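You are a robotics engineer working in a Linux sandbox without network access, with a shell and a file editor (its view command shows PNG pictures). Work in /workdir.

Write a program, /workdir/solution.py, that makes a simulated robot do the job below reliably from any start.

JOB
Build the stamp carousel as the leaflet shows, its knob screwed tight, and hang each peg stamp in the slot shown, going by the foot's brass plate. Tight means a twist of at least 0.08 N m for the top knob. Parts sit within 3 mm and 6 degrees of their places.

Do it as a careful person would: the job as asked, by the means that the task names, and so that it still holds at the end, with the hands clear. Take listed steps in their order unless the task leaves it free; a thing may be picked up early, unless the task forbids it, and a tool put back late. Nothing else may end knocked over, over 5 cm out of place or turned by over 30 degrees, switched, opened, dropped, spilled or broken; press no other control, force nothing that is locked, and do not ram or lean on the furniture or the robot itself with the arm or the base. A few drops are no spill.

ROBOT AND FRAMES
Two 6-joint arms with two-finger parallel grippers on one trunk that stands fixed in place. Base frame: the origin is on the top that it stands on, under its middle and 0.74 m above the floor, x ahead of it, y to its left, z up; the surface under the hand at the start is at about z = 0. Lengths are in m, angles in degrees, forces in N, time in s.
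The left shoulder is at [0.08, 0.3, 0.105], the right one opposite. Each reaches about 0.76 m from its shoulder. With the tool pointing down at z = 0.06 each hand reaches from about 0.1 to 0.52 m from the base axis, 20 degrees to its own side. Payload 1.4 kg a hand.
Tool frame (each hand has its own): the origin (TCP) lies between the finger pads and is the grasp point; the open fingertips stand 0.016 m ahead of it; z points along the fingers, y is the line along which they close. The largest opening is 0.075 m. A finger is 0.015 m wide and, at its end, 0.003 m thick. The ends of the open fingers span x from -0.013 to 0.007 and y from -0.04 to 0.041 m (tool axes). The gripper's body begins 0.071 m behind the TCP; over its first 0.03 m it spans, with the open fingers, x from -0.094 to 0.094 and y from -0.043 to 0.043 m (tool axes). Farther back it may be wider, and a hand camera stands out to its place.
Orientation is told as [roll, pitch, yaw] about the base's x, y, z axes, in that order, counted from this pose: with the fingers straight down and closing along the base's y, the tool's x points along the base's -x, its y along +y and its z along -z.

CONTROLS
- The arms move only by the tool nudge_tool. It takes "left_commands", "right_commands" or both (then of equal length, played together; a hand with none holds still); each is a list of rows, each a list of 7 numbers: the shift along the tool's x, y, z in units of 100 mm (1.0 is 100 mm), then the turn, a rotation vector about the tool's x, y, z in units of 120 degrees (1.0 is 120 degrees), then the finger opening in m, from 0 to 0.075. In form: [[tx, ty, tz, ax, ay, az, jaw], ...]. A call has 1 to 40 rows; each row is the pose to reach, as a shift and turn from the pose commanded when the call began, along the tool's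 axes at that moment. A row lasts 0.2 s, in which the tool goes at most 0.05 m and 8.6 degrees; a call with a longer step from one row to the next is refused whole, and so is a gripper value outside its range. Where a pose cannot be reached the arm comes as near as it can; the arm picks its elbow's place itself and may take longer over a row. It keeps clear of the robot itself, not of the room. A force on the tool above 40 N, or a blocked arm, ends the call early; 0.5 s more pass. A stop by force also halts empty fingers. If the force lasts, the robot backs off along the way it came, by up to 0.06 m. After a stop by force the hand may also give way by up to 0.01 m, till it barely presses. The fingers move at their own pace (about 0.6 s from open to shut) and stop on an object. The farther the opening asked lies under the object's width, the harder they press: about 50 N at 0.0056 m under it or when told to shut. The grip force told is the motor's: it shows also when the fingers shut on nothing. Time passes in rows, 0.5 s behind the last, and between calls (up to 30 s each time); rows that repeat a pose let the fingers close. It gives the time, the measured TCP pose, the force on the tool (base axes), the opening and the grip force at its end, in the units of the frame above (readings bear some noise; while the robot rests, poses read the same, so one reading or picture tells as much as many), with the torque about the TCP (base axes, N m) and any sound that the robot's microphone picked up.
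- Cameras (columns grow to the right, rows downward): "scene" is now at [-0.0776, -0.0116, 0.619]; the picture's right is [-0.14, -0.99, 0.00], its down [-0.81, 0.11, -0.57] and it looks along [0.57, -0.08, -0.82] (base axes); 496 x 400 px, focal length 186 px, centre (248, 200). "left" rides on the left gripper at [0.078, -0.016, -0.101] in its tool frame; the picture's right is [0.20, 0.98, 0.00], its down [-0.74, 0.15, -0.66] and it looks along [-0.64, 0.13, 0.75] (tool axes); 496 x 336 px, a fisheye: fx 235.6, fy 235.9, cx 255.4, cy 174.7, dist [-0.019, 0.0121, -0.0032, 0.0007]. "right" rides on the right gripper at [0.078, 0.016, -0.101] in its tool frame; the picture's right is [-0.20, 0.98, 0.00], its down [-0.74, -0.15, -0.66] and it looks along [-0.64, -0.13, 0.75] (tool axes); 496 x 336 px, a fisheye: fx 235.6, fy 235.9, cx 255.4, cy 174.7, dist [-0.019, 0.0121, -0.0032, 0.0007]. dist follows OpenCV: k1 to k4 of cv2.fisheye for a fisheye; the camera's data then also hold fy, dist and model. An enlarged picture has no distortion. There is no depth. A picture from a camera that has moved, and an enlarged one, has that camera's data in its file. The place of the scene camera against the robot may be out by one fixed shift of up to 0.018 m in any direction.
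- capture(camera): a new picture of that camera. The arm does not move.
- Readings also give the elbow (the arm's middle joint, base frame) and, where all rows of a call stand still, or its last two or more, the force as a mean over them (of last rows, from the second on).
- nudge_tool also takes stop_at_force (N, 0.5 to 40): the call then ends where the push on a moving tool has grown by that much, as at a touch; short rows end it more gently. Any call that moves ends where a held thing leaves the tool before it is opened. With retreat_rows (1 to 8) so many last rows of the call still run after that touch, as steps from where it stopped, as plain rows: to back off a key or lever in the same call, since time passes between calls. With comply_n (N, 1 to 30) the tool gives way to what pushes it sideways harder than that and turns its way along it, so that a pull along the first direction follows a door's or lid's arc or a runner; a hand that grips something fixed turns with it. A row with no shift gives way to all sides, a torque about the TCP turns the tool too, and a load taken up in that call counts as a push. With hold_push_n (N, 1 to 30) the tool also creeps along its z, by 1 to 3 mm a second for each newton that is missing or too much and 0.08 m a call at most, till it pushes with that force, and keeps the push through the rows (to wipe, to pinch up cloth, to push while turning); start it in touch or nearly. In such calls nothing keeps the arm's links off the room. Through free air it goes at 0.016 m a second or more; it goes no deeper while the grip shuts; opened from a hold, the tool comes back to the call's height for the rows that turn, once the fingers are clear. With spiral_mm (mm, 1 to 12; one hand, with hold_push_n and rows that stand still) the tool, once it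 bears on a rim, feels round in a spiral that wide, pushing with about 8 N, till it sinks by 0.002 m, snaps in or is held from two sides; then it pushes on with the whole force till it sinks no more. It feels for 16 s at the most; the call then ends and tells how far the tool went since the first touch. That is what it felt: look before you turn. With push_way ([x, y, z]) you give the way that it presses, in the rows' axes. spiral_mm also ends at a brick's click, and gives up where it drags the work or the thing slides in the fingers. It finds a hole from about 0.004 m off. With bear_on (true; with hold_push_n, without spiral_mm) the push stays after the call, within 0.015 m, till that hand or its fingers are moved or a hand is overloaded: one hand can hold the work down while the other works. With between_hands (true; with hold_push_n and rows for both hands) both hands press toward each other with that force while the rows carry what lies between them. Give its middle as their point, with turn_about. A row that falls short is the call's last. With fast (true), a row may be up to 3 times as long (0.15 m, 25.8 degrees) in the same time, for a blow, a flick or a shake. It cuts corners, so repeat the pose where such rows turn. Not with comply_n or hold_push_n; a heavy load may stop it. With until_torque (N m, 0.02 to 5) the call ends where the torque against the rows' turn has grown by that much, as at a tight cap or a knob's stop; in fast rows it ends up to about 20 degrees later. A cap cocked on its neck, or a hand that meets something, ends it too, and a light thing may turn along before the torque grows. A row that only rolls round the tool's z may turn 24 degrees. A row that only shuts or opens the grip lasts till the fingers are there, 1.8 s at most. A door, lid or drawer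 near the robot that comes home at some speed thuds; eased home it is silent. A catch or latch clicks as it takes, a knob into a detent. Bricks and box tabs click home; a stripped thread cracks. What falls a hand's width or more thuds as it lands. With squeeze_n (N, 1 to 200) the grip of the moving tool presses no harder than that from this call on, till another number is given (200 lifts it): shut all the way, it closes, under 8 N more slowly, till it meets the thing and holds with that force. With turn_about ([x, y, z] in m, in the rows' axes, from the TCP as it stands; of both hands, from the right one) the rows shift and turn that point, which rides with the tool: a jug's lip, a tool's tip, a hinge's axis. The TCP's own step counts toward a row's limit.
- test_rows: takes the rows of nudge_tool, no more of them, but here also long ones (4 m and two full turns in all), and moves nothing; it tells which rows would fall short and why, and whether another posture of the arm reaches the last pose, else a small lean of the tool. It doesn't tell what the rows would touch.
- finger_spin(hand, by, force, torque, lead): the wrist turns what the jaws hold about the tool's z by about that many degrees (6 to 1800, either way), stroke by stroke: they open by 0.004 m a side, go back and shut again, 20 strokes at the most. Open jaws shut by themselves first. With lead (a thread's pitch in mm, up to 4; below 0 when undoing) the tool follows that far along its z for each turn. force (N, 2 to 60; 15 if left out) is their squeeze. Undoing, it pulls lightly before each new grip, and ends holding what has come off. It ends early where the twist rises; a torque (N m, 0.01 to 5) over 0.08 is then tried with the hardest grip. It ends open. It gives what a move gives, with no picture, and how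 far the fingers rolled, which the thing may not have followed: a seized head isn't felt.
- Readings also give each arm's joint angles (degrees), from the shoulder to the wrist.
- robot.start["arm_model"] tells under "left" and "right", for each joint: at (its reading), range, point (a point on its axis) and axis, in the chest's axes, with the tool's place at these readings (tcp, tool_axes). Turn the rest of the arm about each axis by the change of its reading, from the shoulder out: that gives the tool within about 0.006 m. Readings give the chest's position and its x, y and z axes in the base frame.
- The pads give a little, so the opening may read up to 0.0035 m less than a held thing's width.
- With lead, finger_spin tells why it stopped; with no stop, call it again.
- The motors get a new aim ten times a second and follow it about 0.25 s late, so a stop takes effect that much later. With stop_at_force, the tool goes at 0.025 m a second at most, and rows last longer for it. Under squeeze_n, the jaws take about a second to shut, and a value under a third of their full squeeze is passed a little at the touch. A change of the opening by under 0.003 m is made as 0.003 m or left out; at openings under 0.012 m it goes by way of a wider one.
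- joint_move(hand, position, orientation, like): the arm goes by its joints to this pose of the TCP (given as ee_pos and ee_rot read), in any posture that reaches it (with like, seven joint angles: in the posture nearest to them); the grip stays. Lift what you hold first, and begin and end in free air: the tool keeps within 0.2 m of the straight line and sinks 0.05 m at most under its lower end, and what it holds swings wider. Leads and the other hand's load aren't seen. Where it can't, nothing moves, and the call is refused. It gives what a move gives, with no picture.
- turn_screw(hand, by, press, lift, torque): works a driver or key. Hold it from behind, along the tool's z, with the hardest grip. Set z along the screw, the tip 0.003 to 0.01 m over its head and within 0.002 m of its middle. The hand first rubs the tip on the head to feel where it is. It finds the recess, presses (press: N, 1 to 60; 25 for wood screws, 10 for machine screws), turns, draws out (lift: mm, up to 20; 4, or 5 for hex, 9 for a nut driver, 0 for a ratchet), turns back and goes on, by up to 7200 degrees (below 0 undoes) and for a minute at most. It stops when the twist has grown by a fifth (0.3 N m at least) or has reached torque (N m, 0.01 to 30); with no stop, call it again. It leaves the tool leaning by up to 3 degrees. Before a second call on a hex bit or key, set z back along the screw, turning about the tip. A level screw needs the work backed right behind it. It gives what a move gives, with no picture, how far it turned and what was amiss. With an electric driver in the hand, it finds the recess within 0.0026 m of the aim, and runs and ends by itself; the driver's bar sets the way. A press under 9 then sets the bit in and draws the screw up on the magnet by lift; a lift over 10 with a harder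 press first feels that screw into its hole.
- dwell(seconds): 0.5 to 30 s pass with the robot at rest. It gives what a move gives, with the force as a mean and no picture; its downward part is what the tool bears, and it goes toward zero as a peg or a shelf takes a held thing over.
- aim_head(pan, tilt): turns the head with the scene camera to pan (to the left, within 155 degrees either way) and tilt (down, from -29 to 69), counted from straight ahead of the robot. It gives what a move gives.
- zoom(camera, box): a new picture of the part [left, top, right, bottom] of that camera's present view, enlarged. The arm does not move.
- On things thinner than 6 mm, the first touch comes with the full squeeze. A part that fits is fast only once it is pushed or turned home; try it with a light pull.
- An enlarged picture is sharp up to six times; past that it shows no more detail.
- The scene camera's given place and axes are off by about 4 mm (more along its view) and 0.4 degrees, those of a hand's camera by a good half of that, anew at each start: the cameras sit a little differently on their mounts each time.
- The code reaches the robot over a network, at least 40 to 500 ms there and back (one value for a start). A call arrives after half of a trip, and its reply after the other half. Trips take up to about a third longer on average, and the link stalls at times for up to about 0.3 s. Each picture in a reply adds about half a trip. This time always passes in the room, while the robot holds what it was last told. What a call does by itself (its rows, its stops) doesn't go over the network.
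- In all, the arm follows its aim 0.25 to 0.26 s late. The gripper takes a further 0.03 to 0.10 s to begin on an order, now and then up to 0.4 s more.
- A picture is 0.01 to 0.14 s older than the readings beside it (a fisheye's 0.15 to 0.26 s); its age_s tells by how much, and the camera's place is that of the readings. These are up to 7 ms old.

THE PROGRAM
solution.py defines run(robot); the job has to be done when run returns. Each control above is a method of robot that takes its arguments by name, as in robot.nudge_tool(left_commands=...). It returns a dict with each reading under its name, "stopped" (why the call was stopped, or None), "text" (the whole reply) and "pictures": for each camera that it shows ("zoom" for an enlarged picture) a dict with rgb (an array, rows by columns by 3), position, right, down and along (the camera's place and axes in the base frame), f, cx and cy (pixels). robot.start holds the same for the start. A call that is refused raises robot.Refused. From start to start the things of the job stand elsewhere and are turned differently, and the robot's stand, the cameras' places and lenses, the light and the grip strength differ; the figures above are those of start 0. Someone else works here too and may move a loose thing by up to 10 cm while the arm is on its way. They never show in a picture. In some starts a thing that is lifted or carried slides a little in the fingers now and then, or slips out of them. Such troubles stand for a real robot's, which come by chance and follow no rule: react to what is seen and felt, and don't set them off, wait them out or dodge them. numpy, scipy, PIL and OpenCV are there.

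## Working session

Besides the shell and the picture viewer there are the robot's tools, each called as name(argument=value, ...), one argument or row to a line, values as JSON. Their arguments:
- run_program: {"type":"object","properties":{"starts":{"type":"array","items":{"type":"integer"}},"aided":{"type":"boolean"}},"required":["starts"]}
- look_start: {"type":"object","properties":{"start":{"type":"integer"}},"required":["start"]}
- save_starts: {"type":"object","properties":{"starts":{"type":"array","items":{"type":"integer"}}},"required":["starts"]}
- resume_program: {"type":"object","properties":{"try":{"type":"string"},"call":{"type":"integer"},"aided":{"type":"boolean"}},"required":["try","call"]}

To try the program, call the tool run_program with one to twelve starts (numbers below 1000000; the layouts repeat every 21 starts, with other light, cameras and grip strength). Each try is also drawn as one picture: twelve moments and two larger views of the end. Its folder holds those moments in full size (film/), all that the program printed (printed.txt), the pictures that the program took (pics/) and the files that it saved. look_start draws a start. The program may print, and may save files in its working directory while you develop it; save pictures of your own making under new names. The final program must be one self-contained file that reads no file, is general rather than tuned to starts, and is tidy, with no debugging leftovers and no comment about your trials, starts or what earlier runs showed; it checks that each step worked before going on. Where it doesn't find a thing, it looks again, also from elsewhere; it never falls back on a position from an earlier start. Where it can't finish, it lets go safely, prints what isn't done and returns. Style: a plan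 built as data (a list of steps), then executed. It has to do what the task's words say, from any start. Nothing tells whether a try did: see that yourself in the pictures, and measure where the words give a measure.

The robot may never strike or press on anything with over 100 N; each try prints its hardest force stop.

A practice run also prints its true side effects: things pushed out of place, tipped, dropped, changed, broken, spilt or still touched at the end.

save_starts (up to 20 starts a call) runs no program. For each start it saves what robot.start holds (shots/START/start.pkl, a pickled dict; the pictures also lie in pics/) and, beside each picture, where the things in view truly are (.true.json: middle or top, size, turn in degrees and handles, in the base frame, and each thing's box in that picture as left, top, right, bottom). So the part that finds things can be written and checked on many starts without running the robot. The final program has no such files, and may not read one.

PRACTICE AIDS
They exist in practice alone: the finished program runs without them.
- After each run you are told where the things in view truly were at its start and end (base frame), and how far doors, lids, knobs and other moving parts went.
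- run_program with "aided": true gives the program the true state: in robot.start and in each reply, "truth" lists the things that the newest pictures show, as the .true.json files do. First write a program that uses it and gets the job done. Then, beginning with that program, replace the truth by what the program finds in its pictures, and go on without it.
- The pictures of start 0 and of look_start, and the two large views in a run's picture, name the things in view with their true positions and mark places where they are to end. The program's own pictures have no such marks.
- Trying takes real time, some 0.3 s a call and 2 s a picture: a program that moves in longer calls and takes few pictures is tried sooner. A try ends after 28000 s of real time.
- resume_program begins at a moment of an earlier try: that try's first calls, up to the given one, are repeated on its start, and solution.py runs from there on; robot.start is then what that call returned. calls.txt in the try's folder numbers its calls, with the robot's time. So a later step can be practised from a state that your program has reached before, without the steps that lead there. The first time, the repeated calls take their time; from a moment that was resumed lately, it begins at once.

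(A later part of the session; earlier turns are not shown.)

```bash
cd /workdir && cat src/j_grips.py && cat src/f_arm.py
```

```text
# ---------------------------------------------------------------- choosing how to hold a part

FINGER_END, PAD, HOVER, STROKE = vec(2, 0, 16) * MM, vec(1, 0, 11) * MM, 40 * MM, 100 * DEG
SPINS = np.arange(36) * 10 * DEG
# For each kind of part: its width where it is held, and how far above its underside the fingers end.
HOLD = dict(collar=(26, 1.0), sleeve=(20.6, 23), lwheel=(23.6, 6), swheel=(23.6, 6), knob=(26.2, 9), lstamp=(19.8, 35.5), sstamp=(17.2, 30))
# For a part that lies on its side: its width and the distance from its underside at the places where it can be held.
HOLD_ACROSS = dict(collar=[(26, 1)], sleeve=[(20.6, 7), (20.6, 28)], knob=[(25.8, 7), (25.8, 15)],
                   lstamp=[(27.8, 7), (19.8, 41)], sstamp=[(20, 5), (17.2, 35)])


class Grip:
    """One arm's way to hold a part; `on_part` is the tool's pose in the part's frame."""

    def __init__(self, arm, part, on_part, width):
        self.arm, self.part, self.on_part = arm, part, on_part
        self.height, self.pivot, self.tilt = on_part(FINGER_END)[2], on_part(PAD)[2], angle_between(on_part.axis, -UP)
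        self.width, self.wide, self.ajar = width, width + 0.015, width + 0.009
        self.from_above = self.tilt < 46 * DEG
        self.hover = max(HOVER, FLIGHT_FLOOR - (self.height if self.from_above else 0.005))

    def tool(self, pose, spin):
        """The tool's pose for the part at `pose`, turned by `spin` about the part's axis."""
        return pose @ Pose(R=rot_z(spin)) @ self.on_part

    def spin_on(self, pose):
        """The spin that the hand now has on the part at `pose`."""
        return rotvec(self.tool(pose, 0).R.T @ self.arm.pose.R) @ self.on_part.R[2]

    def arc(self, pose, first, last):
        """Tool poses from one spin to another, the short way round."""
        return [self.tool(pose, first + wrap(last - first) * share) for share in np.linspace(0, 1, 21)[1:]]


def grip_from_above(arm, part, tilt):
    width, height = vec(*HOLD[part.kind]) * MM
    height += max(5 * MM * np.sin(tilt), -9 * MM * np.sin(tilt))
    return Grip(arm, part, Pose(height * UP, tool_axes(0, tilt)) @ Pose(-FINGER_END), width)


def grips_on_table(arm, part, pose, tilts):
    """The grips on a part as it stands or lies."""
    if abs(pose.axis[2]) > 0.5:
        grips = [grip_from_above(arm, part, tilt * DEG) for tilt in tilts]
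        return grips if upright(pose) else [Grip(arm, part, on_its_head(part) @ grip.on_part, grip.width) for grip in grips]
    return [Grip(arm, part, pose.inverse() @ Pose(pose(along * MM * UP), tool_axes(yaw, tilt * DEG)) @ Pose(-PAD), width * MM)
            for width, along in HOLD_ACROSS[part.kind] for yaw in azimuth(pose.axis) + vec(0, np.pi) for tilt in (-15, -4, 8, 20, 32)]


def spins_on_table(pose):
    return SPINS if abs(pose.axis[2]) > 0.5 else SPINS[:1]


def unease(arm, checks):
    """The cost of a move [(space, tool pose, balls)]: nearness to things, limits, and poses that went wrong."""
    margin, strain, reach, gaps, palm = np.pi, 0.0, 0.0, {}, PALM_BALLS[arm.side]
    for _, pose, _ in checks:
        q = arm.joints_for(pose)
        margin = min(margin, joint_margin(q))
        if margin < 2.5 * DEG or spare_reach(q) < 12 * MM or (pose(palm[:, :3])[:, 2] - palm[:, 3]).min() < 10 * MM:
            return np.inf
        stretch = max(0, 0.06 - spare_reach(q))
        strain = max(strain, ((q[4] - np.pi / 2) / (50 * DEG)) ** 2 + (q[5] / (100 * DEG)) ** 2 + (stretch / 0.015) ** 2)
    for space, pose, balls in checks:
        gaps[space] = np.minimum(gaps.get(space, 1.0), space.gaps(pose, balls)[1:])
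        if gaps[space].min() < 0.8 * MM:
            return np.inf
        reach = max(reach, space.outreach(pose, balls))
    crowding = sum(np.sum((np.maximum(0, 12 - gap / MM) / 3.5) ** 2) for gap in gaps.values())
    repeats = sum(5 * np.exp(-(norm(twist[3:]) / (25 * DEG)) ** 2 - (norm(twist[:2]) / 0.05) ** 2) for twist in map(pose.twist_to, arm.mishaps))
    return crowding + repeats + (max(0, 12 - margin / DEG) / 4) ** 2 + (max(0, reach / MM - 15) / 10) ** 2 + 0.5 * strain


class Pick:
    """A way to take a part: the grip, its spin about the part, and a sideways shift before the lift.

    `cost` is that of the whole move, `crowding` that of the taking alone.
    """

    def __init__(self, cost, crowding, grip, spin, way_out):
        self.cost, self.crowding, self.grip, self.spin, self.way_out = cost, crowding, grip, spin, way_out


def way_out(world, part, space):
    """A sideways shift after which the part can be lifted straight up."""
    pose, skin = world.pose(part), skin_points(part)
    away = unit((pose.p - world.pose(world.foot).p) * [1, 1, 0])
    shifts = [0 * UP] + [length * rot_z(angle * DEG) @ away for length in (0.008, 0.016, 0.028) for angle in (0, 40, -40)]
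    room = [min(space.gaps(pose.shifted(shift + up * UP), skin)[1:].min() for up in (0.003, 0.02, HOVER, 0.06)) for shift in shifts]
    return shifts[int(np.argmax(np.minimum(room, 0.005)))]


def choose_pick(world, part, seat, arms):
    """The easiest way to take the part from the table so that it can go to its seat, or None."""
    space, pose, best = Space(world, [part]), world.pose(part), Pick(1e3, 0, None, 0, 0 * UP)
    out, spins = way_out(world, part, space), spins_on_table(pose)
    for arm in arms:
        for grip in grips_on_table(arm, part, pose, seat.tilts):
            spread, shut = hand_balls(arm, grip.wide), hand_balls(arm, grip.width)
            tools = [grip.tool(pose, spin) for spin in spins]
            picks = np.array([unease(arm, [(space, tool.shifted(up * UP), spread) for up in (0, 0.012, 0.025, grip.hover)]
                                     + [(space, tool.shifted(out + up * UP), shut) for up in ((0.003, HOVER) if out.any() else ())])
                              for tool in tools])
            price = seat.price(grip) if picks.min() < best.cost else np.inf
            if picks.min() + price < best.cost:
                screening = vec(*(space.screening(tool(arm.mount.p) + 0.016 * UP, pose(grip.pivot * UP)) for tool in tools))
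                costs = (picks + 2 * screening)[:, None] + [seat.cost(grip, spin) for spin in seat.spins] + price
                if part.keyed:
                    costs[np.abs(wrap(spins[:, None] - seat.spins, np.pi / 2)) > DEG] = np.inf
                if costs.min() < best.cost:
                    k = costs.min(1).argmin()
                    best = Pick(costs.min(), picks[k], grip, spins[k], out)
    return best if best.grip else None


def choose_turn(seat, grips):
    """The easiest of these grips and its turn at the seat, or None."""
    options = [(seat.price(grip) + seat.cost(grip, turn), grip, turn) for grip in grips for turn in seat.spins[::9 if grip.part.keyed else 1]]
    cost, grip, turn = min(options, key=lambda option: option[0])
    return (grip, turn) if cost < np.inf else None


class Seat:
    """A place for a part: `home` on its `parent`. It tells what a grip costs there, at each of its `spins`."""
    spins, best_tilt = SPINS, 22

    def blockers(self):
        return []

    def price(self, grip):
        return ((grip.tilt / DEG - self.best_tilt) / 14) ** 2


class SpindleSeat(Seat):
    """A place on the spindle, at a height above the table."""
    tilts, best_tilt = (28, 34, 22, 38, 16), 26

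    def __init__(self, world, part, height):
        self.parent, self.height, self.home = world.foot, height, Pose(height * UP)
        self.space, self.foot = Space(world, [part]), world.pose(world.foot)
        self.over = self.foot.shifted((SPINDLE_TOP + 0.016) * UP)

    def lowest(self, grip):
        """How far down the hand can take the part before the spindle's top meets the gripper."""
        return max(self.height + 1 * MM, SPINDLE_TOP + 7 * MM - grip.height - 78 * MM / np.cos(min(grip.tilt, 45 * DEG)))

    def price(self, grip):
        return super().price(grip) + ((self.lowest(grip) - self.height) / 0.025) ** 2

    def cost(self, grip, spin):
        balls = hand_balls(grip.arm, grip.ajar)
        return unease(grip.arm, [(self.space, grip.tool(pose, spin), balls) for pose in (self.foot.shifted(self.lowest(grip) * UP), self.over)])


class StudSeat(SpindleSeat):
    """The threaded stud on the spindle's top. A spin is that at which a stroke of the knob begins."""
    tilts = (26, 30, 34, 22)

    def cost(self, grip, spin):
        balls, seated = hand_balls(grip.arm, grip.wide), self.foot @ self.home
        way = [(seated, spin - STROKE), (seated, spin - STROKE / 2), (seated, spin), (self.over, spin)]
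        return unease(grip.arm, [(self.space, grip.tool(*place), balls) for place in way])


class SlotSeat(Seat):
    """A wheel's slot. Its frame is that of a stamp hanging there, with x pointing out of the slot."""
    tilts = (22, 30, 14, 6, 36, -4, -14)

    def __init__(self, world, part, wheel, number):
        slots, first, radius = SLOTS[wheel]
        size, angle = DIM[part.kind], first + number * 2 * np.pi / slots
        self.parent, self.neck = world.parts[wheel], size['z3'] * MM
        self.home = Pose(radius * level(angle) + (DIM[wheel]['t'] * MM - self.neck) * UP, rot_z(angle))
        self.rim = DIM[wheel]['R'] * MM - radius
        self.entry = self.rim + (size['R'] + 4) * MM
        self.wheel, self.skin, self.space = world.pose(self.parent), skin_points(part), Space(world, [part])
        self.axes, self.over = self.wheel.R @ self.home.R, self.wheel @ self.at(0, HOVER)

    def at(self, out, up):
        return self.home @ Pose([out, 0, up])

    def blockers(self):
        """The loose parts that stand in the stamp's way into the slot."""
        gaps = np.min([self.space.gaps(self.wheel @ self.at(self.entry * share, 5 * MM), self.skin) for share in (0, 0.5, 1)], 0)
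        return [owner for owner, gap in zip(self.space.owners, gaps) if gap < 4 * MM and owner and owner.loose and owner.name != 'foot']

    def cost(self, grip, spin):
        """Beside the ease of the move, the camera should look along the slot, and not through the spindle."""
        shut, ajar = hand_balls(grip.arm, grip.width), hand_balls(grip.arm, grip.ajar)
        way = [(0, 0.0025, ajar), (0, 0.015, ajar), (0, HOVER, ajar), (self.entry / 2, 0.005, shut), (self.entry, 0.005, shut), (self.entry, HOVER, shut)]
        tool = grip.tool(Pose(), spin)
        eye = tool(grip.arm.mount.p)
        view = 3 * tool.R[0, 1] ** 2 + 4 * (eye[0] < 0) * np.exp(-(eye[1] / eye[0] * norm(self.home.p[:2]) / 0.014) ** 2)
        return view + unease(grip.arm, [(self.space, grip.tool(self.wheel @ self.at(out, up), spin), balls) for out, up, balls in way])


class TableSeat(Seat):
    """A free place on the table."""
    tilts = (22, 30, 14, 6, 36, -4, -14)

    def __init__(self, space, home):
        self.parent, self.space, self.home, self.spins = None, space, home, spins_on_table(home)

    def price(self, grip):
        return super().price(grip) if upright(self.home) else 0.0

    def cost(self, grip, spin):
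        balls = hand_balls(grip.arm, grip.wide)
        return unease(grip.arm, [(self.space, grip.tool(self.home.shifted(up * UP), spin), balls) for up in (0, 0.02, grip.hover)])


class OtherHand(Seat):
    """The other hand, which takes a toppled part by its upper end on the way to a `seat`."""
    spins, tilts = SPINS[:1], (22, 30, 14)

    def __init__(self, world, part, seat):
        self.world, self.part, self.space = world, part, Space(world, [part])
        grips = [grip_from_above(arm, part, tilt * DEG) for arm in world.arms.values() for tilt in seat.tilts[:3]]
        self.takers = [(min([seat.cost(grip, spin) for spin in seat.spins] + [30]) + seat.price(grip), grip) for grip in grips]

    def meetings(self, held):
        """The ways (cost, grip, spin) in which the other hand gets past the one that has the part."""
        giver = placed(np.vstack([hand_balls(held.arm, opening) for opening in (held.width, held.ajar)]), held.on_part)
        for cost, grip in self.takers:
            balls = np.vstack([hand_balls(grip.arm, opening) for opening in (grip.width, grip.wide)])
            for spin in SPINS[::3] if grip.arm is not held.arm else ():
                gap = np.inf
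                for back in (0, 0.015, HOVER):
                    if gap > 5 * MM:
                        taker = placed(balls, grip.tool(Pose(back * UP), spin))
                        gap = min(gap, (cdist(taker[:, :3], giver[:, :3]) - taker[:, 3:] - giver[:, 3]).min())
                if gap > 5 * MM:
                    yield cost + (max(0, 18 - gap / MM) / 3) ** 2, grip, spin

    def price(self, grip):
        return min((meeting[0] for meeting in self.meetings(grip)), default=np.inf)

    def cost(self, grip, spin):
        return 0.0

    def choose(self, held):
        """Tries places in the air at random. Gives the part's pose, and the other hand's grip and spin, or None."""
        meetings, giver, best, least = sorted(self.meetings(held), key=lambda meeting: meeting[0])[:30], held.arm, None, np.inf
        foot, chance = self.world.pose(self.world.foot).p, np.random.default_rng(0)
        for k in range(12000 * bool(meetings)):
            cost, grip, spin = meetings[k % len(meetings)]
            point = chance.uniform((0.16, -0.16, 0.12), (0.38, 0.16, 0.27))
            yaw, tilt, roll = chance.uniform((-70, 10, -100), (70, 110, 100)) * DEG
            taker = Pose(point, tool_axes(azimuth(point - grip.arm.shoulder) + yaw, tilt) @ rot_z(roll))
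            pose = taker @ grip.tool(Pose(), spin).inverse()
            tool = held.tool(pose, 0)
            cost += (point[2] / 0.12) ** 2 + 4 * np.exp(-(norm((point - foot)[:2]) / 0.11) ** 2)
            apart = giver.side * (tool(-0.2 * UP) - taker(-0.2 * UP))[1]
            if cost < least and apart > 0.12 and joint_margin(giver.solve(tool)) > 8 * DEG and joint_margin(grip.arm.solve(taker)) > 8 * DEG:
                for hand, poses in ((held, [tool]), (grip, [taker, taker.shifted(HOVER * pose.axis)])):
                    balls = hand_balls(hand.arm, hand.wide) + [0, 0, 0, 0.012]
                    cost += unease(hand.arm, [(self.space, place, balls) for place in poses])
                    cost += 20 * (min(self.space.gaps(place, balls)[0] for place in poses) < 0.025)
                if cost < least:
                    best, least = (pose, grip, spin), cost
        return best


def spare_places(world, part, arm, count=3):
    """Roomy places on the table, away from the carousel and within easy reach of the arm, the best first."""
    space, foot = Space(world, [part]), world.pose(world.foot).p
    places = np.stack(np.meshgrid(np.arange(0.14, 0.49, 0.01), np.arange(-0.28, 0.29, 0.01), [0.0]), -1).reshape(-1, 3)
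    room = (np.linalg.norm(places[:, None, :2] - space.rows[:, :2], axis=2) - space.rows[:, 6]).min(1)
    room = np.minimum(room, np.linalg.norm(places - foot, axis=1) - 0.135) - cylinders_of(part)[:, 1].max()
    stretch = np.abs(np.linalg.norm((places - arm.shoulder)[:, :2], axis=1) - 0.3)
    score = np.where(room > 0.012, np.minimum(room, 0.055) - 0.5 * np.maximum(stretch - 0.06, 0), -np.inf)
    for _ in range(count):
        if score.max() > -np.inf:
            best = places[score.argmax()]
            score[np.linalg.norm(places - best, axis=1) < 0.05] = -np.inf
            yield best
# ---------------------------------------------------------------- the arms

DOWN = np.diag([-1.0, 1.0, -1.0])
WRIST_TO_TOOL = np.array([[0, 0, 1.0], [0, 1, 0], [-1, 0, 0]])
JOINT_LOW, JOINT_HIGH = vec(-148, -88, 2, -88, 2, -118) * DEG, vec(173, 118, 175, 88, 178, 118) * DEG
UPPER_ARM, FOREARM, WRIST, TOOL = 0.264, vec(0.245, 0, 0.06), 0.074, vec(0.1664, 0, -0.044)
BACKLASH = 0.08 * DEG
PLAY = vec(0.55 * MM, 0.55 * MM, 0.55 * MM, 0.16 * DEG, 0.16 * DEG, 0.16 * DEG)
OPEN = 0.075


def tool_axes(yaw, tilt):
    """Fingers pointing down, leaning by `tilt` toward `yaw`, and closing level."""
    return rot_z(yaw) @ rot_y(-tilt) @ DOWN


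def joint_margin(q):
    return -np.pi if q is None else float(min((q - JOINT_LOW).min(), (JOINT_HIGH - q).min()))


def spare_reach(q):
    """How much farther the arm could stretch."""
    return (UPPER_ARM + norm(FOREARM)) * (1 - np.cos((q[2] - np.arctan2(FOREARM[2], FOREARM[0])) / 2))


def carried(parent, rest, x=None, at=None):
    """Pose and slopes of a thing that sits at `rest` on a parent (pose, slopes), off by the unknowns x[at]."""
    pose = parent[0] @ (rest if at is None else rest.nudged(x[at]))
    slopes = parent[1].copy()
    slopes[:3] -= skew(pose.p - parent[0].p) @ slopes[3:]
    if at is not None:
        slopes[:3, at.start:at.start + 3] += parent[0].R
        slopes[3:, at.start + 3:at.stop] += parent[0].R
    return pose, slopes


class Arm:
    """An arm's kinematics, its last readings, and how its true pose differs from them."""

    def __init__(self, name, belief, start):
        self.name, self.belief = name, belief
        self.side = 1 if name == 'left' else -1
        self.shoulder = vec(0.06, 0.3 * self.side, 0.105)
        belief.reset(name, [5 * MM, 5 * MM, 3 * MM] + list(vec(0.6, 0.8, 0.8, 1.8, 1.5, 3.0) * DEG))
        belief.reset(name + ' play', PLAY)
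        belief.reset(name + ' eye', [2.2 * MM] * 3 + [0.25 * DEG] * 3)
        self.lag, self.base_angle = 0.0, 0.0
        self.read(start)
        self.command, self.droop, self.jaw = self.reading, np.zeros(6), OPEN
        self.target, self.way_back, self.mishaps, self.held_width = None, [], [], 0.0
        self.mount = self.reading.inverse() @ View(start['pictures'][name]).stated
        self.shapes = dict(palm=palm_shape(self.side), finger={s: finger_shape(s) for s in (1, -1)}, rim={s: rim_shape(s) for s in (1, -1)})

    def chain(self, q):
        """The tool's pose, and a point and the axis of each joint."""
        s = -self.side
        R = rot_z(s * q[0])
        points, axes = [self.shoulder, self.shoulder + 0.02 * R[:, 0]], [s * UP] + [R[:, 1]] * 3
        for angle, link in ((q[1], UPPER_ARM * UP), (q[2] - np.pi / 2, FOREARM), (q[3], vec(WRIST, 0, 0))):
            R = R @ rot_y(angle)
            points.append(points[-1] + R @ link)
        axes.append(-s * R[:, 2])
        R = R @ rot_z(-s * (q[4] - np.pi / 2))
        axes.append(s * R[:, 0])
        R = R @ rot_x(s * q[5])
        return Pose(points[-1] + R @ TOOL, R @ WRIST_TO_TOOL), np.array(points + points[-1:]), np.array(axes)

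    def solve(self, pose):
        """The joint angles of a tool pose, or None where it is too far."""
        s = -self.side
        M = pose.R @ WRIST_TO_TOOL.T
        wrist = pose.p - M @ TOOL - self.shoulder
        heading = azimuth(wrist)
        M = rot_z(-heading) @ M
        pitch = np.arctan2(-M[2, 0], M[0, 0])
        r, z = np.hypot(wrist[0], wrist[1]) - 0.02 - WRIST * np.cos(pitch), wrist[2] + WRIST * np.sin(pitch)
        a, b, d = UPPER_ARM, norm(FOREARM), np.hypot(r, z)
        if not 0.03 < d < a + b - 0.002:
            return None
        lean = np.arctan2(r, z) - np.arccos((a * a + d * d - b * b) / (2 * a * d))
        elbow = np.pi - np.arccos((a * a + b * b - d * d) / (2 * a * b)) + np.arctan2(FOREARM[2], FOREARM[0])
        return vec(s * heading, lean, elbow, pitch - lean - elbow + np.pi / 2,
                   np.pi / 2 - s * np.arcsin(np.clip(M[1, 0], -1, 1)), s * np.arctan2(-M[1, 2], M[1, 1]))

    def read(self, reply):
        R = Rotation.from_euler('xyz', reply[self.name + '_ee_rot'], degrees=True).as_matrix() @ DOWN
        self.reading = Pose(reply[self.name + '_ee_pos'], R)
        self.joints = self.solve(self.reading)
        if self.joints is None:
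            self.joints = np.delete(reply[self.name + '_joint angles'], 2) * DEG
        self.opening = reply[self.name + '_grip_width']
        self.pass_through(self.joints)

    def pass_through(self, q):
        """Follows the base joint's backlash."""
        if abs(q[0] - self.base_angle) > BACKLASH:
            self.lag = float(np.clip(self.lag - (q[0] - self.base_angle), -BACKLASH, BACKLASH))
            self.base_angle = q[0]

    def errors(self, x):
        own = x[self.belief.at[self.name]]
        return own[:3], own[3:] + vec(self.lag, 0, 0, 0, 0, 0), x[self.belief.at[self.name + ' play']]

    def tool(self, x):
        """The tool's true pose and its slopes."""
        shift, offsets, play = self.errors(x)
        pose, points, axes = self.chain(self.joints + offsets)
        slopes, first = np.zeros((6, len(x))), self.belief.at[self.name].start
        slopes[:3, first:first + 3] = np.eye(3)
        slopes[:, first + 3:first + 9] = np.c_[np.cross(axes, pose.p - points), axes].T
        slopes[:, self.belief.at[self.name + ' play']] = np.eye(6)
        return pose.shifted(shift).nudged(play), slopes

    @property
    def pose(self):
        return self.tool(self.belief.x)[0]

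    @property
    def aim(self):
        """The reading at which the arm should come to rest under its present command."""
        return self.command.nudged(self.droop)

    def joints_for(self, pose):
        """The joint readings at which the tool truly has this pose, or None."""
        shift, offsets, play = self.errors(self.belief.x)
        q = self.solve(pose.nudged(-play).shifted(-shift))
        return None if q is None else q - offsets

    def pose_at(self, q):
        shift, offsets, play = self.errors(self.belief.x)
        return self.chain(q + offsets)[0].shifted(shift).nudged(play)

    def bodies(self, tool, own_camera):
        """The hand as a camera sees it."""
        bodies = {f'{self.name} palm': (self.shapes['palm'][:1 if own_camera else None], *tool)}
        for s in (1, -1):
            finger = carried(tool, Pose([0, s * self.opening / 2, 0]))
            bodies[f'{self.name} finger {s}'] = (self.shapes['finger'][s], *finger)
            if own_camera:
                bodies[f'rim {s}'] = (self.shapes['rim'][s], *finger)
        return bodies
```

```bash
cd /workdir && cat src/k_moves.py
```

```text
# ---------------------------------------------------------------- moving

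SETTLED = np.repeat([1.5 * MM, 0.6 * DEG], 3)


def row(command, aim, jaw):
    twist = command.twist_to(aim)
    return [float(v) for v in (*(twist[:3] @ command.R / 0.1), *(twist[3:] @ command.R / (120 * DEG)), jaw)]


def parking(arm):
    return Pose([0.22, 0.36 * arm.side, 0.25], tool_axes(10 * DEG * arm.side, 35 * DEG))


class Mover:
    """Moves the arms by their true poses."""

    def __init__(self, world):
        self.world, self.arms = world, list(world.arms.values())

    def load(self, arm):
        return next((part for part in self.world.parts.values() if part.held and part.parent is arm), None)

    def other(self, arm):
        return self.arms[arm is self.arms[0]]

    def bulk(self, arm, opening=0):
        """Balls for a hand as it is now, with its load, or opened farther."""
        part = self.load(arm)
        return hand_balls(arm, max(arm.opening, opening), part and (part, self.world.local(part)))

    def play(self, arm, aims, **options):
        """Plays aims, poses as the robot should come to read them, as rows. Returns why it was stopped, if it was."""
        before, commands = arm.reading, [aim.nudged(-arm.droop) for aim in aims]
        rows = [row(arm.command, command, arm.jaw) for command in commands]
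        stopped = self.world.call('nudge_tool', **{arm.name + '_commands': rows}, **options)['stopped']
        arm.command = arm.reading.nudged(-arm.droop) if stopped else commands[-1]
        gone = before.twist_to(arm.reading)
        self.world.belief.fade(arm.name + ' play', 0.95 * np.exp(-norm(gone[:3]) / 0.1 - norm(gone[3:]) / (30 * DEG)), PLAY)
        part = self.load(arm)
        if part and stopped:
            self.world.call('dwell', seconds=1.0)
        if part and arm.opening < arm.held_width - 5 * MM:
            self.world.lose(part)
            arm.way_back = [arm.pose.shifted(HOVER * UP)]
            raise Trouble(f'{part.name} has slipped out of the fingers')
        return stopped

    def aims_along(self, arm, legs, pace):
        """Aims that take the tool along legs (lists of true poses), pausing after each. `pace` is a row's length."""
        aims, q, lag, turn_pace = [arm.aim], arm.joints, arm.lag, 7.5 * DEG * min(1, pace / 0.012)
        for leg in legs:
            joints = [arm.joints_for(pose) for pose in leg]
            if min(joint_margin(angles) for angles in joints) < -0.5 * DEG:
                raise Trouble('a pose is out of reach')
            if abs(joints[-1][0] - q[0]) > 0.04 * DEG:
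                lag = -np.sign(joints[-1][0] - q[0]) * BACKLASH
            poses = aims[-1:] + [arm.chain(angles + vec(arm.lag - lag, 0, 0, 0, 0, 0))[0] for angles in joints]
            steps = [a.twist_to(b) for a, b in zip(poses, poses[1:])]
            total = np.r_[0, np.cumsum([max(norm(step[:3]) / pace, norm(step[3:]) / turn_pace, 1e-6) for step in steps])]
            for at in np.linspace(0, total[-1], int(np.ceil(total[-1])) + 1)[1:]:
                k = min(np.searchsorted(total, at), len(steps)) - 1
                aims.append(poses[k].nudged(steps[k] * (at - total[k]) / (total[k + 1] - total[k])))
            aims.append(aims[-1])
            q = joints[-1]
        return aims[1:] + aims[-1:]

    def follow(self, arm, legs, pace=0.03, free=False):
        """Takes the tool along legs and learns how far it rests from its command; in `free` air a large miss counts in full."""
        aims = self.aims_along(arm, legs, pace)
        for first in range(0, len(aims), 40):
            stopped = self.play(arm, aims[first:first + 40])
            if stopped:
                raise Trouble(stopped)
        miss = arm.aim.twist_to(arm.reading)
        arm.droop += 0.45 * miss.clip(-SETTLED, SETTLED) + free * (miss - miss.clip(-1.5 * SETTLED, 1.5 * SETTLED))

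    def glide(self, arm, *goals, pace=0.012):
        """Straight moves from goal to goal. Returns how far the tool stays behind the last."""
        stops = [arm.pose, *goals]
        way = unit(stops[-1].p - stops[-2].p)
        self.follow(arm, [line(a, b) for a, b in zip(stops, stops[1:])], pace)
        return way @ (goals[-1].p - arm.pose.p)

    def settle(self, arm, goal, within, axes=np.eye(3)):
        """Corrects the tool till it is within these distances of the goal along these axes."""
        for _ in range(3):
            miss = arm.pose.twist_to(goal)
            if np.all(np.abs(miss[:3] @ axes) < within) and norm(miss[3:]) < 1.2 * DEG:
                break
            self.glide(arm, goal, pace=0.006)

    def set_jaw(self, arm, opening, **options):
        arm.jaw = opening
        self.play(arm, [arm.aim] * 3, **options)

    def travel(self, arm, goal, opening=None):
        """Goes to a pose by a way that is clear of all things."""
        balls, arm.target = self.bulk(arm, opening or 0), goal
        space = Space(self.world, balls=placed(self.bulk(self.other(arm)), self.other(arm).pose))
        legs = route(space, arm, arm.pose, goal, balls)
        if legs is None:
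            halves = [route(space, arm, start, end, balls) for start, end in ((arm.pose, parking(arm)), (parking(arm), goal))]
            if None in halves:
                raise Trouble('there is no clear way')
            legs = halves[0] + halves[1]
        arm.jaw, arm.way_back = opening or arm.jaw, []
        if legs:
            self.follow(arm, legs, free=True)

    def back_out(self, arm):
        """Leaves a tight place by the way that was noted for it, first letting go of what is not to be carried."""
        if arm.jaw == 0 and not self.load(arm):
            self.set_jaw(arm, min(arm.opening + 0.01, OPEN))
        way, arm.way_back = arm.way_back, []
        joints = [raised(arm, pose.shifted(-1 * MM * UP), pose.p[2]) for pose in way]
        way = [arm.pose_at(q) for q in joints if q is not None]
        if way:
            self.glide(arm, *way, pace=0.008)

    def park(self, arm):
        if norm(arm.pose.p - parking(arm).p) > 0.02:
            self.travel(arm, parking(arm))

    def park_both(self):
        for arm in sorted(self.arms, key=lambda arm: abs(arm.pose.p[1])):
            self.park(arm)
```

```bash
cd /workdir && cat src/l_look.py && cat src/m_work.py
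```

```text
# ---------------------------------------------------------------- looking

# Places from which the left hand's camera overlooks the table: x, y, z, yaw, tilt. The right hand's are mirrored.
LOOKOUTS = ((0.24, 0.22, 0.19, -45, 18), (0.39, 0.18, 0.19, -80, 29), (0.36, 0.09, 0.21, 10, 26), (0.23, 0.02, 0.19, -10, 22), (0.21, 0.12, 0.18, -85, 18))


class Looker(Mover):
    """Keeps track of where the parts are. `steady` holds those that were missed, but then found where they had been."""

    def __init__(self, world):
        super().__init__(world)
        self.steady = set()

    def seek(self, sighting, area=WORK_AREA):
        """Looks in a picture for the parts whose place is not known."""
        world, missing = self.world, self.world.unknown()
        if missing:
            Finder(world, sighting, area).find(missing)
        self.steady |= {part for part in missing if part.known and part.last_place is not None and norm(world.pose(part).p - part.last_place) < 4 * MM}

    def review(self, sighting):
        """Learns from a picture and seeks the loose parts that have left their places. Returns those."""
        world = self.world
        seen = world.measure(sighting)
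        built = [seen.get(part.name) for part in world.parts.values() if part.mounted or part is world.foot]
        seen['foot'] = any(built) or False not in built
        gone = [part for part in world.parts.values() if part.loose and seen.get(part.name) is False and part not in self.steady]
        for part in gone:
            world.lose(part)
        if gone:
            self.seek(sighting)
        return [part for part in gone if part not in self.steady]

    def look(self, arm):
        """A look round before the hand goes in among the parts."""
        moved = self.review(self.world.capture(arm.name))
        if moved:
            raise Trouble(' and '.join(part.name for part in moved) + ' not found in its place')

    def hover(self, arm, tool, opening):
        """Brings one open hand to a pose, with the other out of the way unless it holds something out, and looks round."""
        if not self.load(self.other(arm)):
            self.park(self.other(arm))
        self.travel(arm, tool, opening)
        self.look(arm)

    def peer(self, arm, part, point, width=0.085):
        """A close look at a point. Tells whether the part is where it is thought to be: True, False, or None for unclear."""
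        return self.world.measure(self.world.zoom(arm.name, point, width)).get(part.name)

    def lookouts(self, arm):
        """Takes the hand from lookout to lookout, and gives its camera's picture at each."""
        for x, y, z, yaw, tilt in LOOKOUTS:
            pose = Pose([x, y * arm.side, z], tool_axes(yaw * arm.side * DEG, tilt * DEG))
            if Space(self.world).gaps(pose, hand_balls(arm, OPEN)).min() > 15 * MM and joint_margin(arm.joints_for(pose)) > DEG:
                self.travel(arm, pose, OPEN)
                yield self.world.capture(arm.name)

    def get_ready(self):
        """Finds the parts, and learns where the cameras and hands truly are."""
        world = self.world
        world.call('aim_head', pan=0, tilt=55)
        self.park_both()
        world.capture('scene')
        self.seek(world.panorama())
        for part in world.parts.values():
            if part.known:
                world.lay(part, world.pose(part), 2.5, 1.5)
        world.belief.reset('scene', SCENE_DOUBT, world.belief.x[world.belief.at['scene']])
        for arm in self.arms:
            for sighting in self.lookouts(arm):
                world.measure(sighting, ['rim 1', 'rim -1'])
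                world.measure(sighting)
                self.seek(sighting)
            self.park(arm)
        self.survey()
        if not world.foot.known:
            raise Trouble('the foot is not found')
        world.fence = fence_around([world.pose(part).p[:2] for part in world.parts.values() if part.known])

    def survey(self):
        """Looks over the table from the head, and from the hands as long as a part is missing."""
        self.park_both()
        sighting = self.world.panorama()
        self.review(sighting)
        self.seek(sighting)
        for arm in self.arms:
            if self.world.unknown() and not self.load(arm):
                for sighting in self.lookouts(arm):
                    self.world.measure(sighting)
                    self.seek(sighting)
                    if not self.world.unknown():
                        break
                self.park(arm)

    def viewpoint(self, part):
        """An arm and a pose from which its camera has a close and free sight of a part on the table."""
        space, middle, options = Space(self.world, [part]), self.world.pose(part)(part.middle * UP), []
        for arm, yaw, back in product(self.arms, SPINS[::2], (0, 0.04, 0.08)):
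            tool = Pose(middle + 0.075 * UP - back * level(yaw), tool_axes(yaw, 22 * DEG))
            cost = unease(arm, [(space, tool, hand_balls(arm, OPEN))]) + 6 * space.screening(tool(arm.mount.p), middle)
            options.append((cost + back / 0.02, arm, tool))
        cost, arm, tool = min(options, key=lambda option: option[0])
        if cost == np.inf:
            raise Trouble(f'{part.name} is out of reach')
        return arm, tool

    def examine(self, part):
        """Looks closely at a part on the table where its pose is open to doubt."""
        world, (arm, tool) = self.world, self.viewpoint(part)
        self.hover(arm, tool, OPEN)
        if part.name == 'lwheel':
            return self.square_hole(arm, part)
        middle = world.pose(part)(part.middle * UP)
        sighting = world.zoom(arm.name, middle, 0.11)
        world.lose(part)
        self.seek(sighting, middle[:2, None] + vec(-0.03, 0.03))
        if not part.known:
            raise Trouble(f'{part.name} is not under the hand')

    def square_hole(self, arm, wheel):
        """Looks which way the wheel's square hole is turned; eight slots leave that open by 45 degrees."""
        world, top = self.world, DIM[wheel.name]['h'] * MM
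        sighting = world.zoom(arm.name, world.pose(wheel)(top * UP), 0.05)
        world.measure(sighting)
        camera = world.camera(arm.name, sighting.view, world.belief.x)[0]
        ring = np.array([circle(radius * MM, top, 64) for radius in (4.7, 5.0, 5.3)])
        light = sample(sighting.image, sighting.view.project((camera.inverse() @ world.pose(wheel))(ring))).mean((0, 2))
        if light @ np.cos(4 * np.arange(64) * 2 * np.pi / 64) < 0:
            wheel.rest = wheel.rest @ Pose(R=rot_z(np.pi / 4))
# ---------------------------------------------------------------- handling the parts

SQUEEZE = 25
SLOT_LIFT, THREAD_PITCH = 6.5 * MM, 1 * MM
# The twist at which a stroke of the knob ends, well over the 0.08 N m that count as tight.
TWIST = 0.15
# Doubt (mm, degrees) of a part's place in the fingers, and of a stamp's in its slot.
HELD, HUNG = (0.9, 0.4, 0.9, 0.8, 1.5, 0.8), (1.2, 1.2, 0.3, 1.5, 1.5, 0)


class Worker(Looker):
    """Takes and fits the parts. Each way of fitting has a second half that tells how the part sits, as `peer` does."""

    # -- taking and putting down

    def reach_round(self, part, grip, spin, opening):
        """Puts the open fingers round a part where it rests or is held out."""
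        world, arm = self.world, grip.arm

        def goal(up):
            return grip.tool(world.pose(part), spin).shifted(up * (world.pose(part).axis if part.held else UP))

        height = 0.03 if part.mounted else grip.hover if part.loose else HOVER
        self.hover(arm, goal(height), opening)
        arm.way_back = [goal(height)]
        self.glide(arm, goal(height - 0.006), goal(0.016))
        seen = self.peer(arm, part, world.pose(part)(part.middle * UP), 0.075)
        if part.loose and not seen:
            world.lose(part)
        if not part.known or seen is False:
            raise Trouble(f'{part.name} is not under the hand')
        self.glide(arm, goal(0), pace=0.008)
        self.settle(arm, goal(0), 1.2 * MM)
        if part.kind == 'collar' and part.loose and grip.from_above:
            self.glide(arm, goal(-3 * MM), pace=0.003)

    def shut_on(self, part, grip):
        self.set_jaw(grip.arm, 0.0, squeeze_n=SQUEEZE)
        if abs(grip.arm.opening - grip.width + 1 * MM) > 3 * MM:
            if part.loose:
                self.world.lose(part)
            raise Trouble(f'{part.name} is not in the fingers')
        grip.arm.held_width = grip.arm.opening

    def grasp(self, part, grip, spin, opening):
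        """Closes the fingers on a part, which centres it between them."""
        self.reach_round(part, grip, spin, opening)
        self.shut_on(part, grip)
        held = grip.arm.pose.inverse() @ self.world.pose(part) @ Pose(grip.pivot * UP)
        centred = Pose(held.p * [1, 0, 1], turn_onto(held.axis, held.axis * [1, 0, 1]) @ held.R)
        self.world.put(part, grip.arm, centred @ Pose(-grip.pivot * UP), HELD, grip.pivot)

    def take(self, part, pick):
        """Takes a part off the table."""
        arm = pick.grip.arm
        self.grasp(part, pick.grip, pick.spin, pick.grip.wide)
        lifts = [0.003 * UP, pick.way_out + 0.003 * UP] * int(pick.way_out.any()) + [pick.way_out + HOVER * UP]
        arm.way_back = [arm.pose.shifted(lifts[-1])]
        self.glide(arm, *[arm.pose.shifted(lift) for lift in lifts])

    def grip_on(self, part):
        """The grip in which a part is held."""
        return Grip(part.parent, part, self.world.local(part).inverse(), part.parent.opening + 1 * MM)

    def grip_at(self, part, seat):
        """The easiest grip and turn for a part that is on its seat."""
        choice = choose_turn(seat, [grip_from_above(arm, part, tilt * DEG) for arm in self.arms for tilt in seat.tilts])
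        if not choice:
            raise Trouble(f'{part.name} is out of reach')
        return choice

    def watch_hold(self, part, point, sure):
        """Measures how the part sits in the fingers, and what lies round the point. Unless `sure`, an unclear sight will do."""
        world, arm = self.world, part.parent
        world.unsettle(part, 0.6, 0.05, 0.6, 0.2, 1, 0.2)
        if part.keyed:
            world.measure(world.capture(arm.name))
        seen = self.peer(arm, part, point)
        if seen or seen is None and not sure:
            return True
        world.unsettle(part, 4, 0.3, 4, 1, 10, 1)
        world.measure(world.capture(arm.name))
        return bool(self.peer(arm, part, point))

    def check_hold(self, part, point, sure=True):
        if not self.watch_hold(part, point, sure):
            raise Trouble(f'{part.name} is not seen in the fingers')

    def goal(self, part, parent, place, turn):
        """The tool's pose that brings the held part to a place on the parent."""
        return self.world.pose(parent) @ place @ Pose(R=rot_z(turn)) @ self.world.local(part).inverse()

    def let_go(self, grip, rise):
        """Opens the fingers and lifts the hand."""
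        self.set_jaw(grip.arm, grip.ajar)
        grip.arm.way_back = [grip.arm.pose.shifted(rise * UP)]
        self.back_out(grip.arm)

    def nudge_foot(self, amount):
        """Notes that a touch may have moved the foot by so many millimetres and degrees."""
        self.world.unsettle(self.world.foot, amount, amount, 0, 0, 0, amount)

    def off_seat(self, part, seat):
        return norm(self.world.local(part)(part.pivot * UP) - seat.home(part.pivot * UP))

    def put_down(self, part, seat, grip, turn):
        """Sets a part on the table."""
        world, arm = self.world, grip.arm

        def goal(up):
            return self.goal(part, None, seat.home.shifted(up * UP), turn)

        self.travel(arm, goal(FLIGHT_FLOOR))
        self.look(arm)
        self.watch_hold(part, world.pose(part)(part.middle * UP), True)
        arm.way_back = [goal(FLIGHT_FLOOR)]
        self.glide(arm, goal(0.01))
        self.glide(arm, goal(-2 * MM), pace=0.004)
        world.lay(part, seat.home @ Pose(R=rot_z(turn)), 2, 3)
        self.let_go(grip, grip.hover)
        self.look(arm)

    def pass_over(self, part, seat):
        """Passes a part that was picked up toppled to the other hand. Tells whether there was a way to."""
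        world, held = self.world, self.grip_on(part)
        choice = OtherHand(world, part, seat).choose(held)
        if choice:
            pose, grip, spin = choice
            self.park(grip.arm)
            self.travel(held.arm, held.tool(pose, 0))
            self.watch_hold(part, world.pose(part)(part.middle * UP), True)
            world.unsettle(part, 1.5, 1.5, 1.5, 1, 1, 1)
            self.grasp(part, grip, spin, grip.wide)
            world.unsettle(part, 1, 0, 1, 1, 2, 1)
            self.set_jaw(held.arm, held.ajar)
            self.back_out(grip.arm)
            self.park(held.arm)
        return bool(choice)

    # -- the spindle

    def bring_to_spindle(self, part, turn):
        """Brings a part just over the spindle's top."""
        self.travel(part.parent, self.goal(part, self.world.foot, Pose((SPINDLE_TOP + 0.016) * UP), turn))
        self.look(part.parent)
        self.check_hold(part, self.world.pose(self.world.foot)((SPINDLE_TOP + 0.004) * UP))
        self.glide(part.parent, self.goal(part, self.world.foot, Pose((SPINDLE_TOP + 0.005) * UP), turn))

    def lower_on_spindle(self, part, turn, start, end, slack, pace):
        """Lines a part up with the spindle at one height and lowers it toward another, till it stays behind by less than `slack`."""
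        world, arm = self.world, part.parent

        def goal(height):
            return self.goal(part, world.foot, Pose(height * UP), turn)

        for _ in range(4):
            arm.way_back = [goal(SPINDLE_TOP + 0.016)]
            self.nudge_foot(0.2)
            self.check_hold(part, world.pose(world.foot)((start + 0.004) * UP), sure=False)
            self.settle(arm, goal(start), vec(0.6, 0.6, 2) * MM)
            if self.glide(arm, goal(end), pace=pace) < slack:
                return
            self.glide(arm, goal(start))
        raise Trouble(f'{part.name} does not go onto the spindle')

    def thread(self, part, seat, grip, turn):
        """Slides a collar, sleeve or wheel down the spindle."""
        world, arm, lowest = self.world, grip.arm, seat.lowest(grip)
        self.bring_to_spindle(part, turn)
        stages = np.maximum(SPINDLE_TOP + vec(5, -7, -22) * MM, lowest)
        for start, end in zip(stages, stages[1:]):
            self.lower_on_spindle(part, turn, start, end, 3 * MM, 0.004)
        if lowest < stages[-1] - 4 * MM and self.glide(arm, self.goal(part, world.foot, Pose(lowest * UP), turn), pace=0.008) > 4 * MM:
            raise Trouble(f'{part.name} sticks on the spindle')
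        self.nudge_foot(0.6)
        world.put(part, world.foot, seat.home, (0.5, 0.5, 1, 0.5, 0.5, 3 * part.keyed))
        self.let_go(grip, max(0.02, SPINDLE_TOP + 0.03 - arm.pose.p[2]))

    def confirm_threaded(self, part, seat, arm):
        self.world.measure(self.world.capture(arm.name))
        seen = self.peer(arm, part, self.world.pose(part)(part.middle * UP))
        return seen and bool(self.off_seat(part, seat) < 2.8 * MM)

    # -- the slots

    def check_slot(self, part, seat, sure):
        self.world.unsettle(seat.parent, 0.1, 0.1, 0, 0.2, 0.2, 0.3)
        self.check_hold(part, self.world.pose(part)((seat.neck - 0.006) * UP), sure)

    def hang(self, part, seat, grip, turn):
        """Slides a stamp into its slot and lets it down on its head."""
        arm, mouth = grip.arm, seat.rim + 3 * MM

        def goal(out, up=SLOT_LIFT):
            return self.goal(part, seat.parent, seat.at(out, up), turn)

        self.travel(arm, goal(seat.entry, HOVER))
        self.look(arm)
        self.check_slot(part, seat, sure=True)
        arm.way_back = [goal(seat.entry, HOVER)]
        self.glide(arm, goal(seat.entry, HOVER - 0.006), goal(seat.entry), goal(mouth))
        for _ in range(4):
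            arm.way_back = [goal(seat.entry), goal(seat.entry, HOVER)]
            self.check_slot(part, seat, sure=False)
            self.settle(arm, goal(mouth), vec(2, 0.55, 2.5) * MM, seat.axes)
            if self.glide(arm, goal(seat.rim - 8 * MM), pace=0.004) < 3 * MM:
                return self.lodge(part, seat, grip, turn)
            self.glide(arm, goal(mouth))
        raise Trouble(f'{part.name} does not go into its slot')

    def lodge(self, part, seat, grip, turn):
        """Takes a stamp along its slot till it meets the end, turns the wheel square to the foot with it, and leaves it hanging."""
        world, arm, wheel = self.world, grip.arm, seat.parent

        def goal(out, up=4.5 * MM):
            return self.goal(part, wheel, seat.at(out, up), turn)

        arm.way_back = [goal(seat.entry, SLOT_LIFT), goal(seat.entry, HOVER)]
        for beyond in vec(4.5, 8.5, 12.5) * MM:
            self.glide(arm, goal(-beyond), pace=0.004)
            end = (arm.pose.p - goal(0).p) @ seat.axes[:, 0]
            if end + beyond > 2.3 * MM:
                break
        if end > 6 * MM:
            raise Trouble(f'{part.name} sticks in its slot')
        wheel.rest = Pose(R=rot_z(-np.clip(azimuth(world.local(wheel).R[:, 0]), -4 * DEG, 4 * DEG))) @ wheel.rest
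        self.glide(arm, goal(end, 0.3 * MM), pace=0.003)
        self.nudge_foot(0.4)
        world.unsettle(wheel, 0.2, 0.2, 0, 0.8, 0.8, 1.5)
        world.put(part, wheel, seat.home, HUNG, seat.neck)
        self.let_go(grip, HOVER)

    def confirm_hung(self, part, seat, arm):
        """Looks how the stamp hangs, and takes it to the slot's end if it hangs short of that."""
        world = self.world
        sighting = world.zoom(arm.name, world.pose(part)(seat.neck * UP), 0.085)
        seen = world.measure(sighting).get(part.name)
        for out in vec(5, 10, 15) * MM:
            if not seen:
                with world.supposing():
                    world.put(part, seat.parent, seat.at(out, 0), HUNG, seat.neck)
                    tally, pose = world.fit_alone(sighting, part)
                if tally.likeness > 0.7 and tally.found > 15:
                    world.put(part, seat.parent, pose, HUNG, seat.neck)
                    seen = True
        if not seen or self.off_seat(part, seat) < 2 * MM:
            return seen
        grip, turn = self.grip_at(part, seat)
        self.grasp(part, grip, turn, grip.ajar)
        self.glide(grip.arm, grip.arm.pose.shifted(4 * MM * UP), pace=0.003)
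        self.lodge(part, seat, grip, 0.0)
        return None

    # -- the knob

    def twist(self, grip, pose, turn, by, pace=0.012):
        """Turns the gripped knob clockwise. Tells whether the twist rose to its limit."""
        aims = self.aims_along(grip.arm, [grip.arc(pose, turn, turn - by)], pace)
        stopped = self.play(grip.arm, aims, until_torque=TWIST)
        if stopped and 'torque' not in stopped:
            raise Trouble(stopped)
        return bool(stopped)

    def start_knob(self, part, seat, grip, turn):
        """Sets the knob on the stud and gives it the first turn under a light push."""
        world, pressed = self.world, SPINDLE_TOP - 7.5 * MM
        self.bring_to_spindle(part, turn)
        self.lower_on_spindle(part, turn, SPINDLE_TOP + 4 * MM, pressed, 7 * MM, 0.002)
        self.check_hold(part, world.pose(part).p, sure=False)
        place, grip = (world.pose(world.foot).inverse() @ world.pose(part)).p, self.grip_on(part)
        if place[2] > SPINDLE_TOP - 1.2 * MM or norm(place[:2]) > 2.5 * MM:
            raise Trouble('the knob has missed the stud')
        world.put(part, world.foot, Pose(place[2] * UP), (0.2, 0.2, 1, 0, 0, 0))
        self.twist(grip, world.pose(world.foot).shifted(pressed * UP), turn, STROKE)
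        self.let_go(grip, 0.02)

    def tighten(self, part, seat, arm):
        """Screws the knob down stroke by stroke, till it is on its seat and a second, slow stroke meets the twist too."""
        world, stops, snug = self.world, 0, False
        grip, turn = self.grip_at(part, seat)
        self.reach_round(part, grip, turn, grip.wide)
        for count in range(45):
            self.shut_on(part, grip)
            push = 4 * MM if world.local(part).p[2] > SPINDLE_TOP - 4.2 * MM else 1 * MM
            stopped = self.twist(grip, world.pose(part).shifted(-push * UP), turn, *((20 * DEG, 0.003) if snug else (STROKE,)))
            self.nudge_foot(1.5 if stopped else 0.3)
            if stopped and snug:
                self.let_go(grip, 0.03)
                return True
            self.set_jaw(grip.arm, grip.wide)
            self.follow(grip.arm, [grip.arc(world.pose(part), grip.spin_on(world.pose(part)), turn)])
            if not stopped and not snug:
                part.rest = part.rest.shifted(-THREAD_PITCH * STROKE / (2 * np.pi) * UP)
            if stopped or count % 3 == 2:
                world.unsettle(part, 0, 0, 0.7, 0, 0, 0)
                if self.peer(grip.arm, part, world.pose(part).p) is False:
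                    return False
            snug, stops = stopped and self.off_seat(part, seat) < 2.7 * MM, stops + stopped
            if stops > 4:
                break
        raise Trouble('the knob does not come tight on its seat')
```

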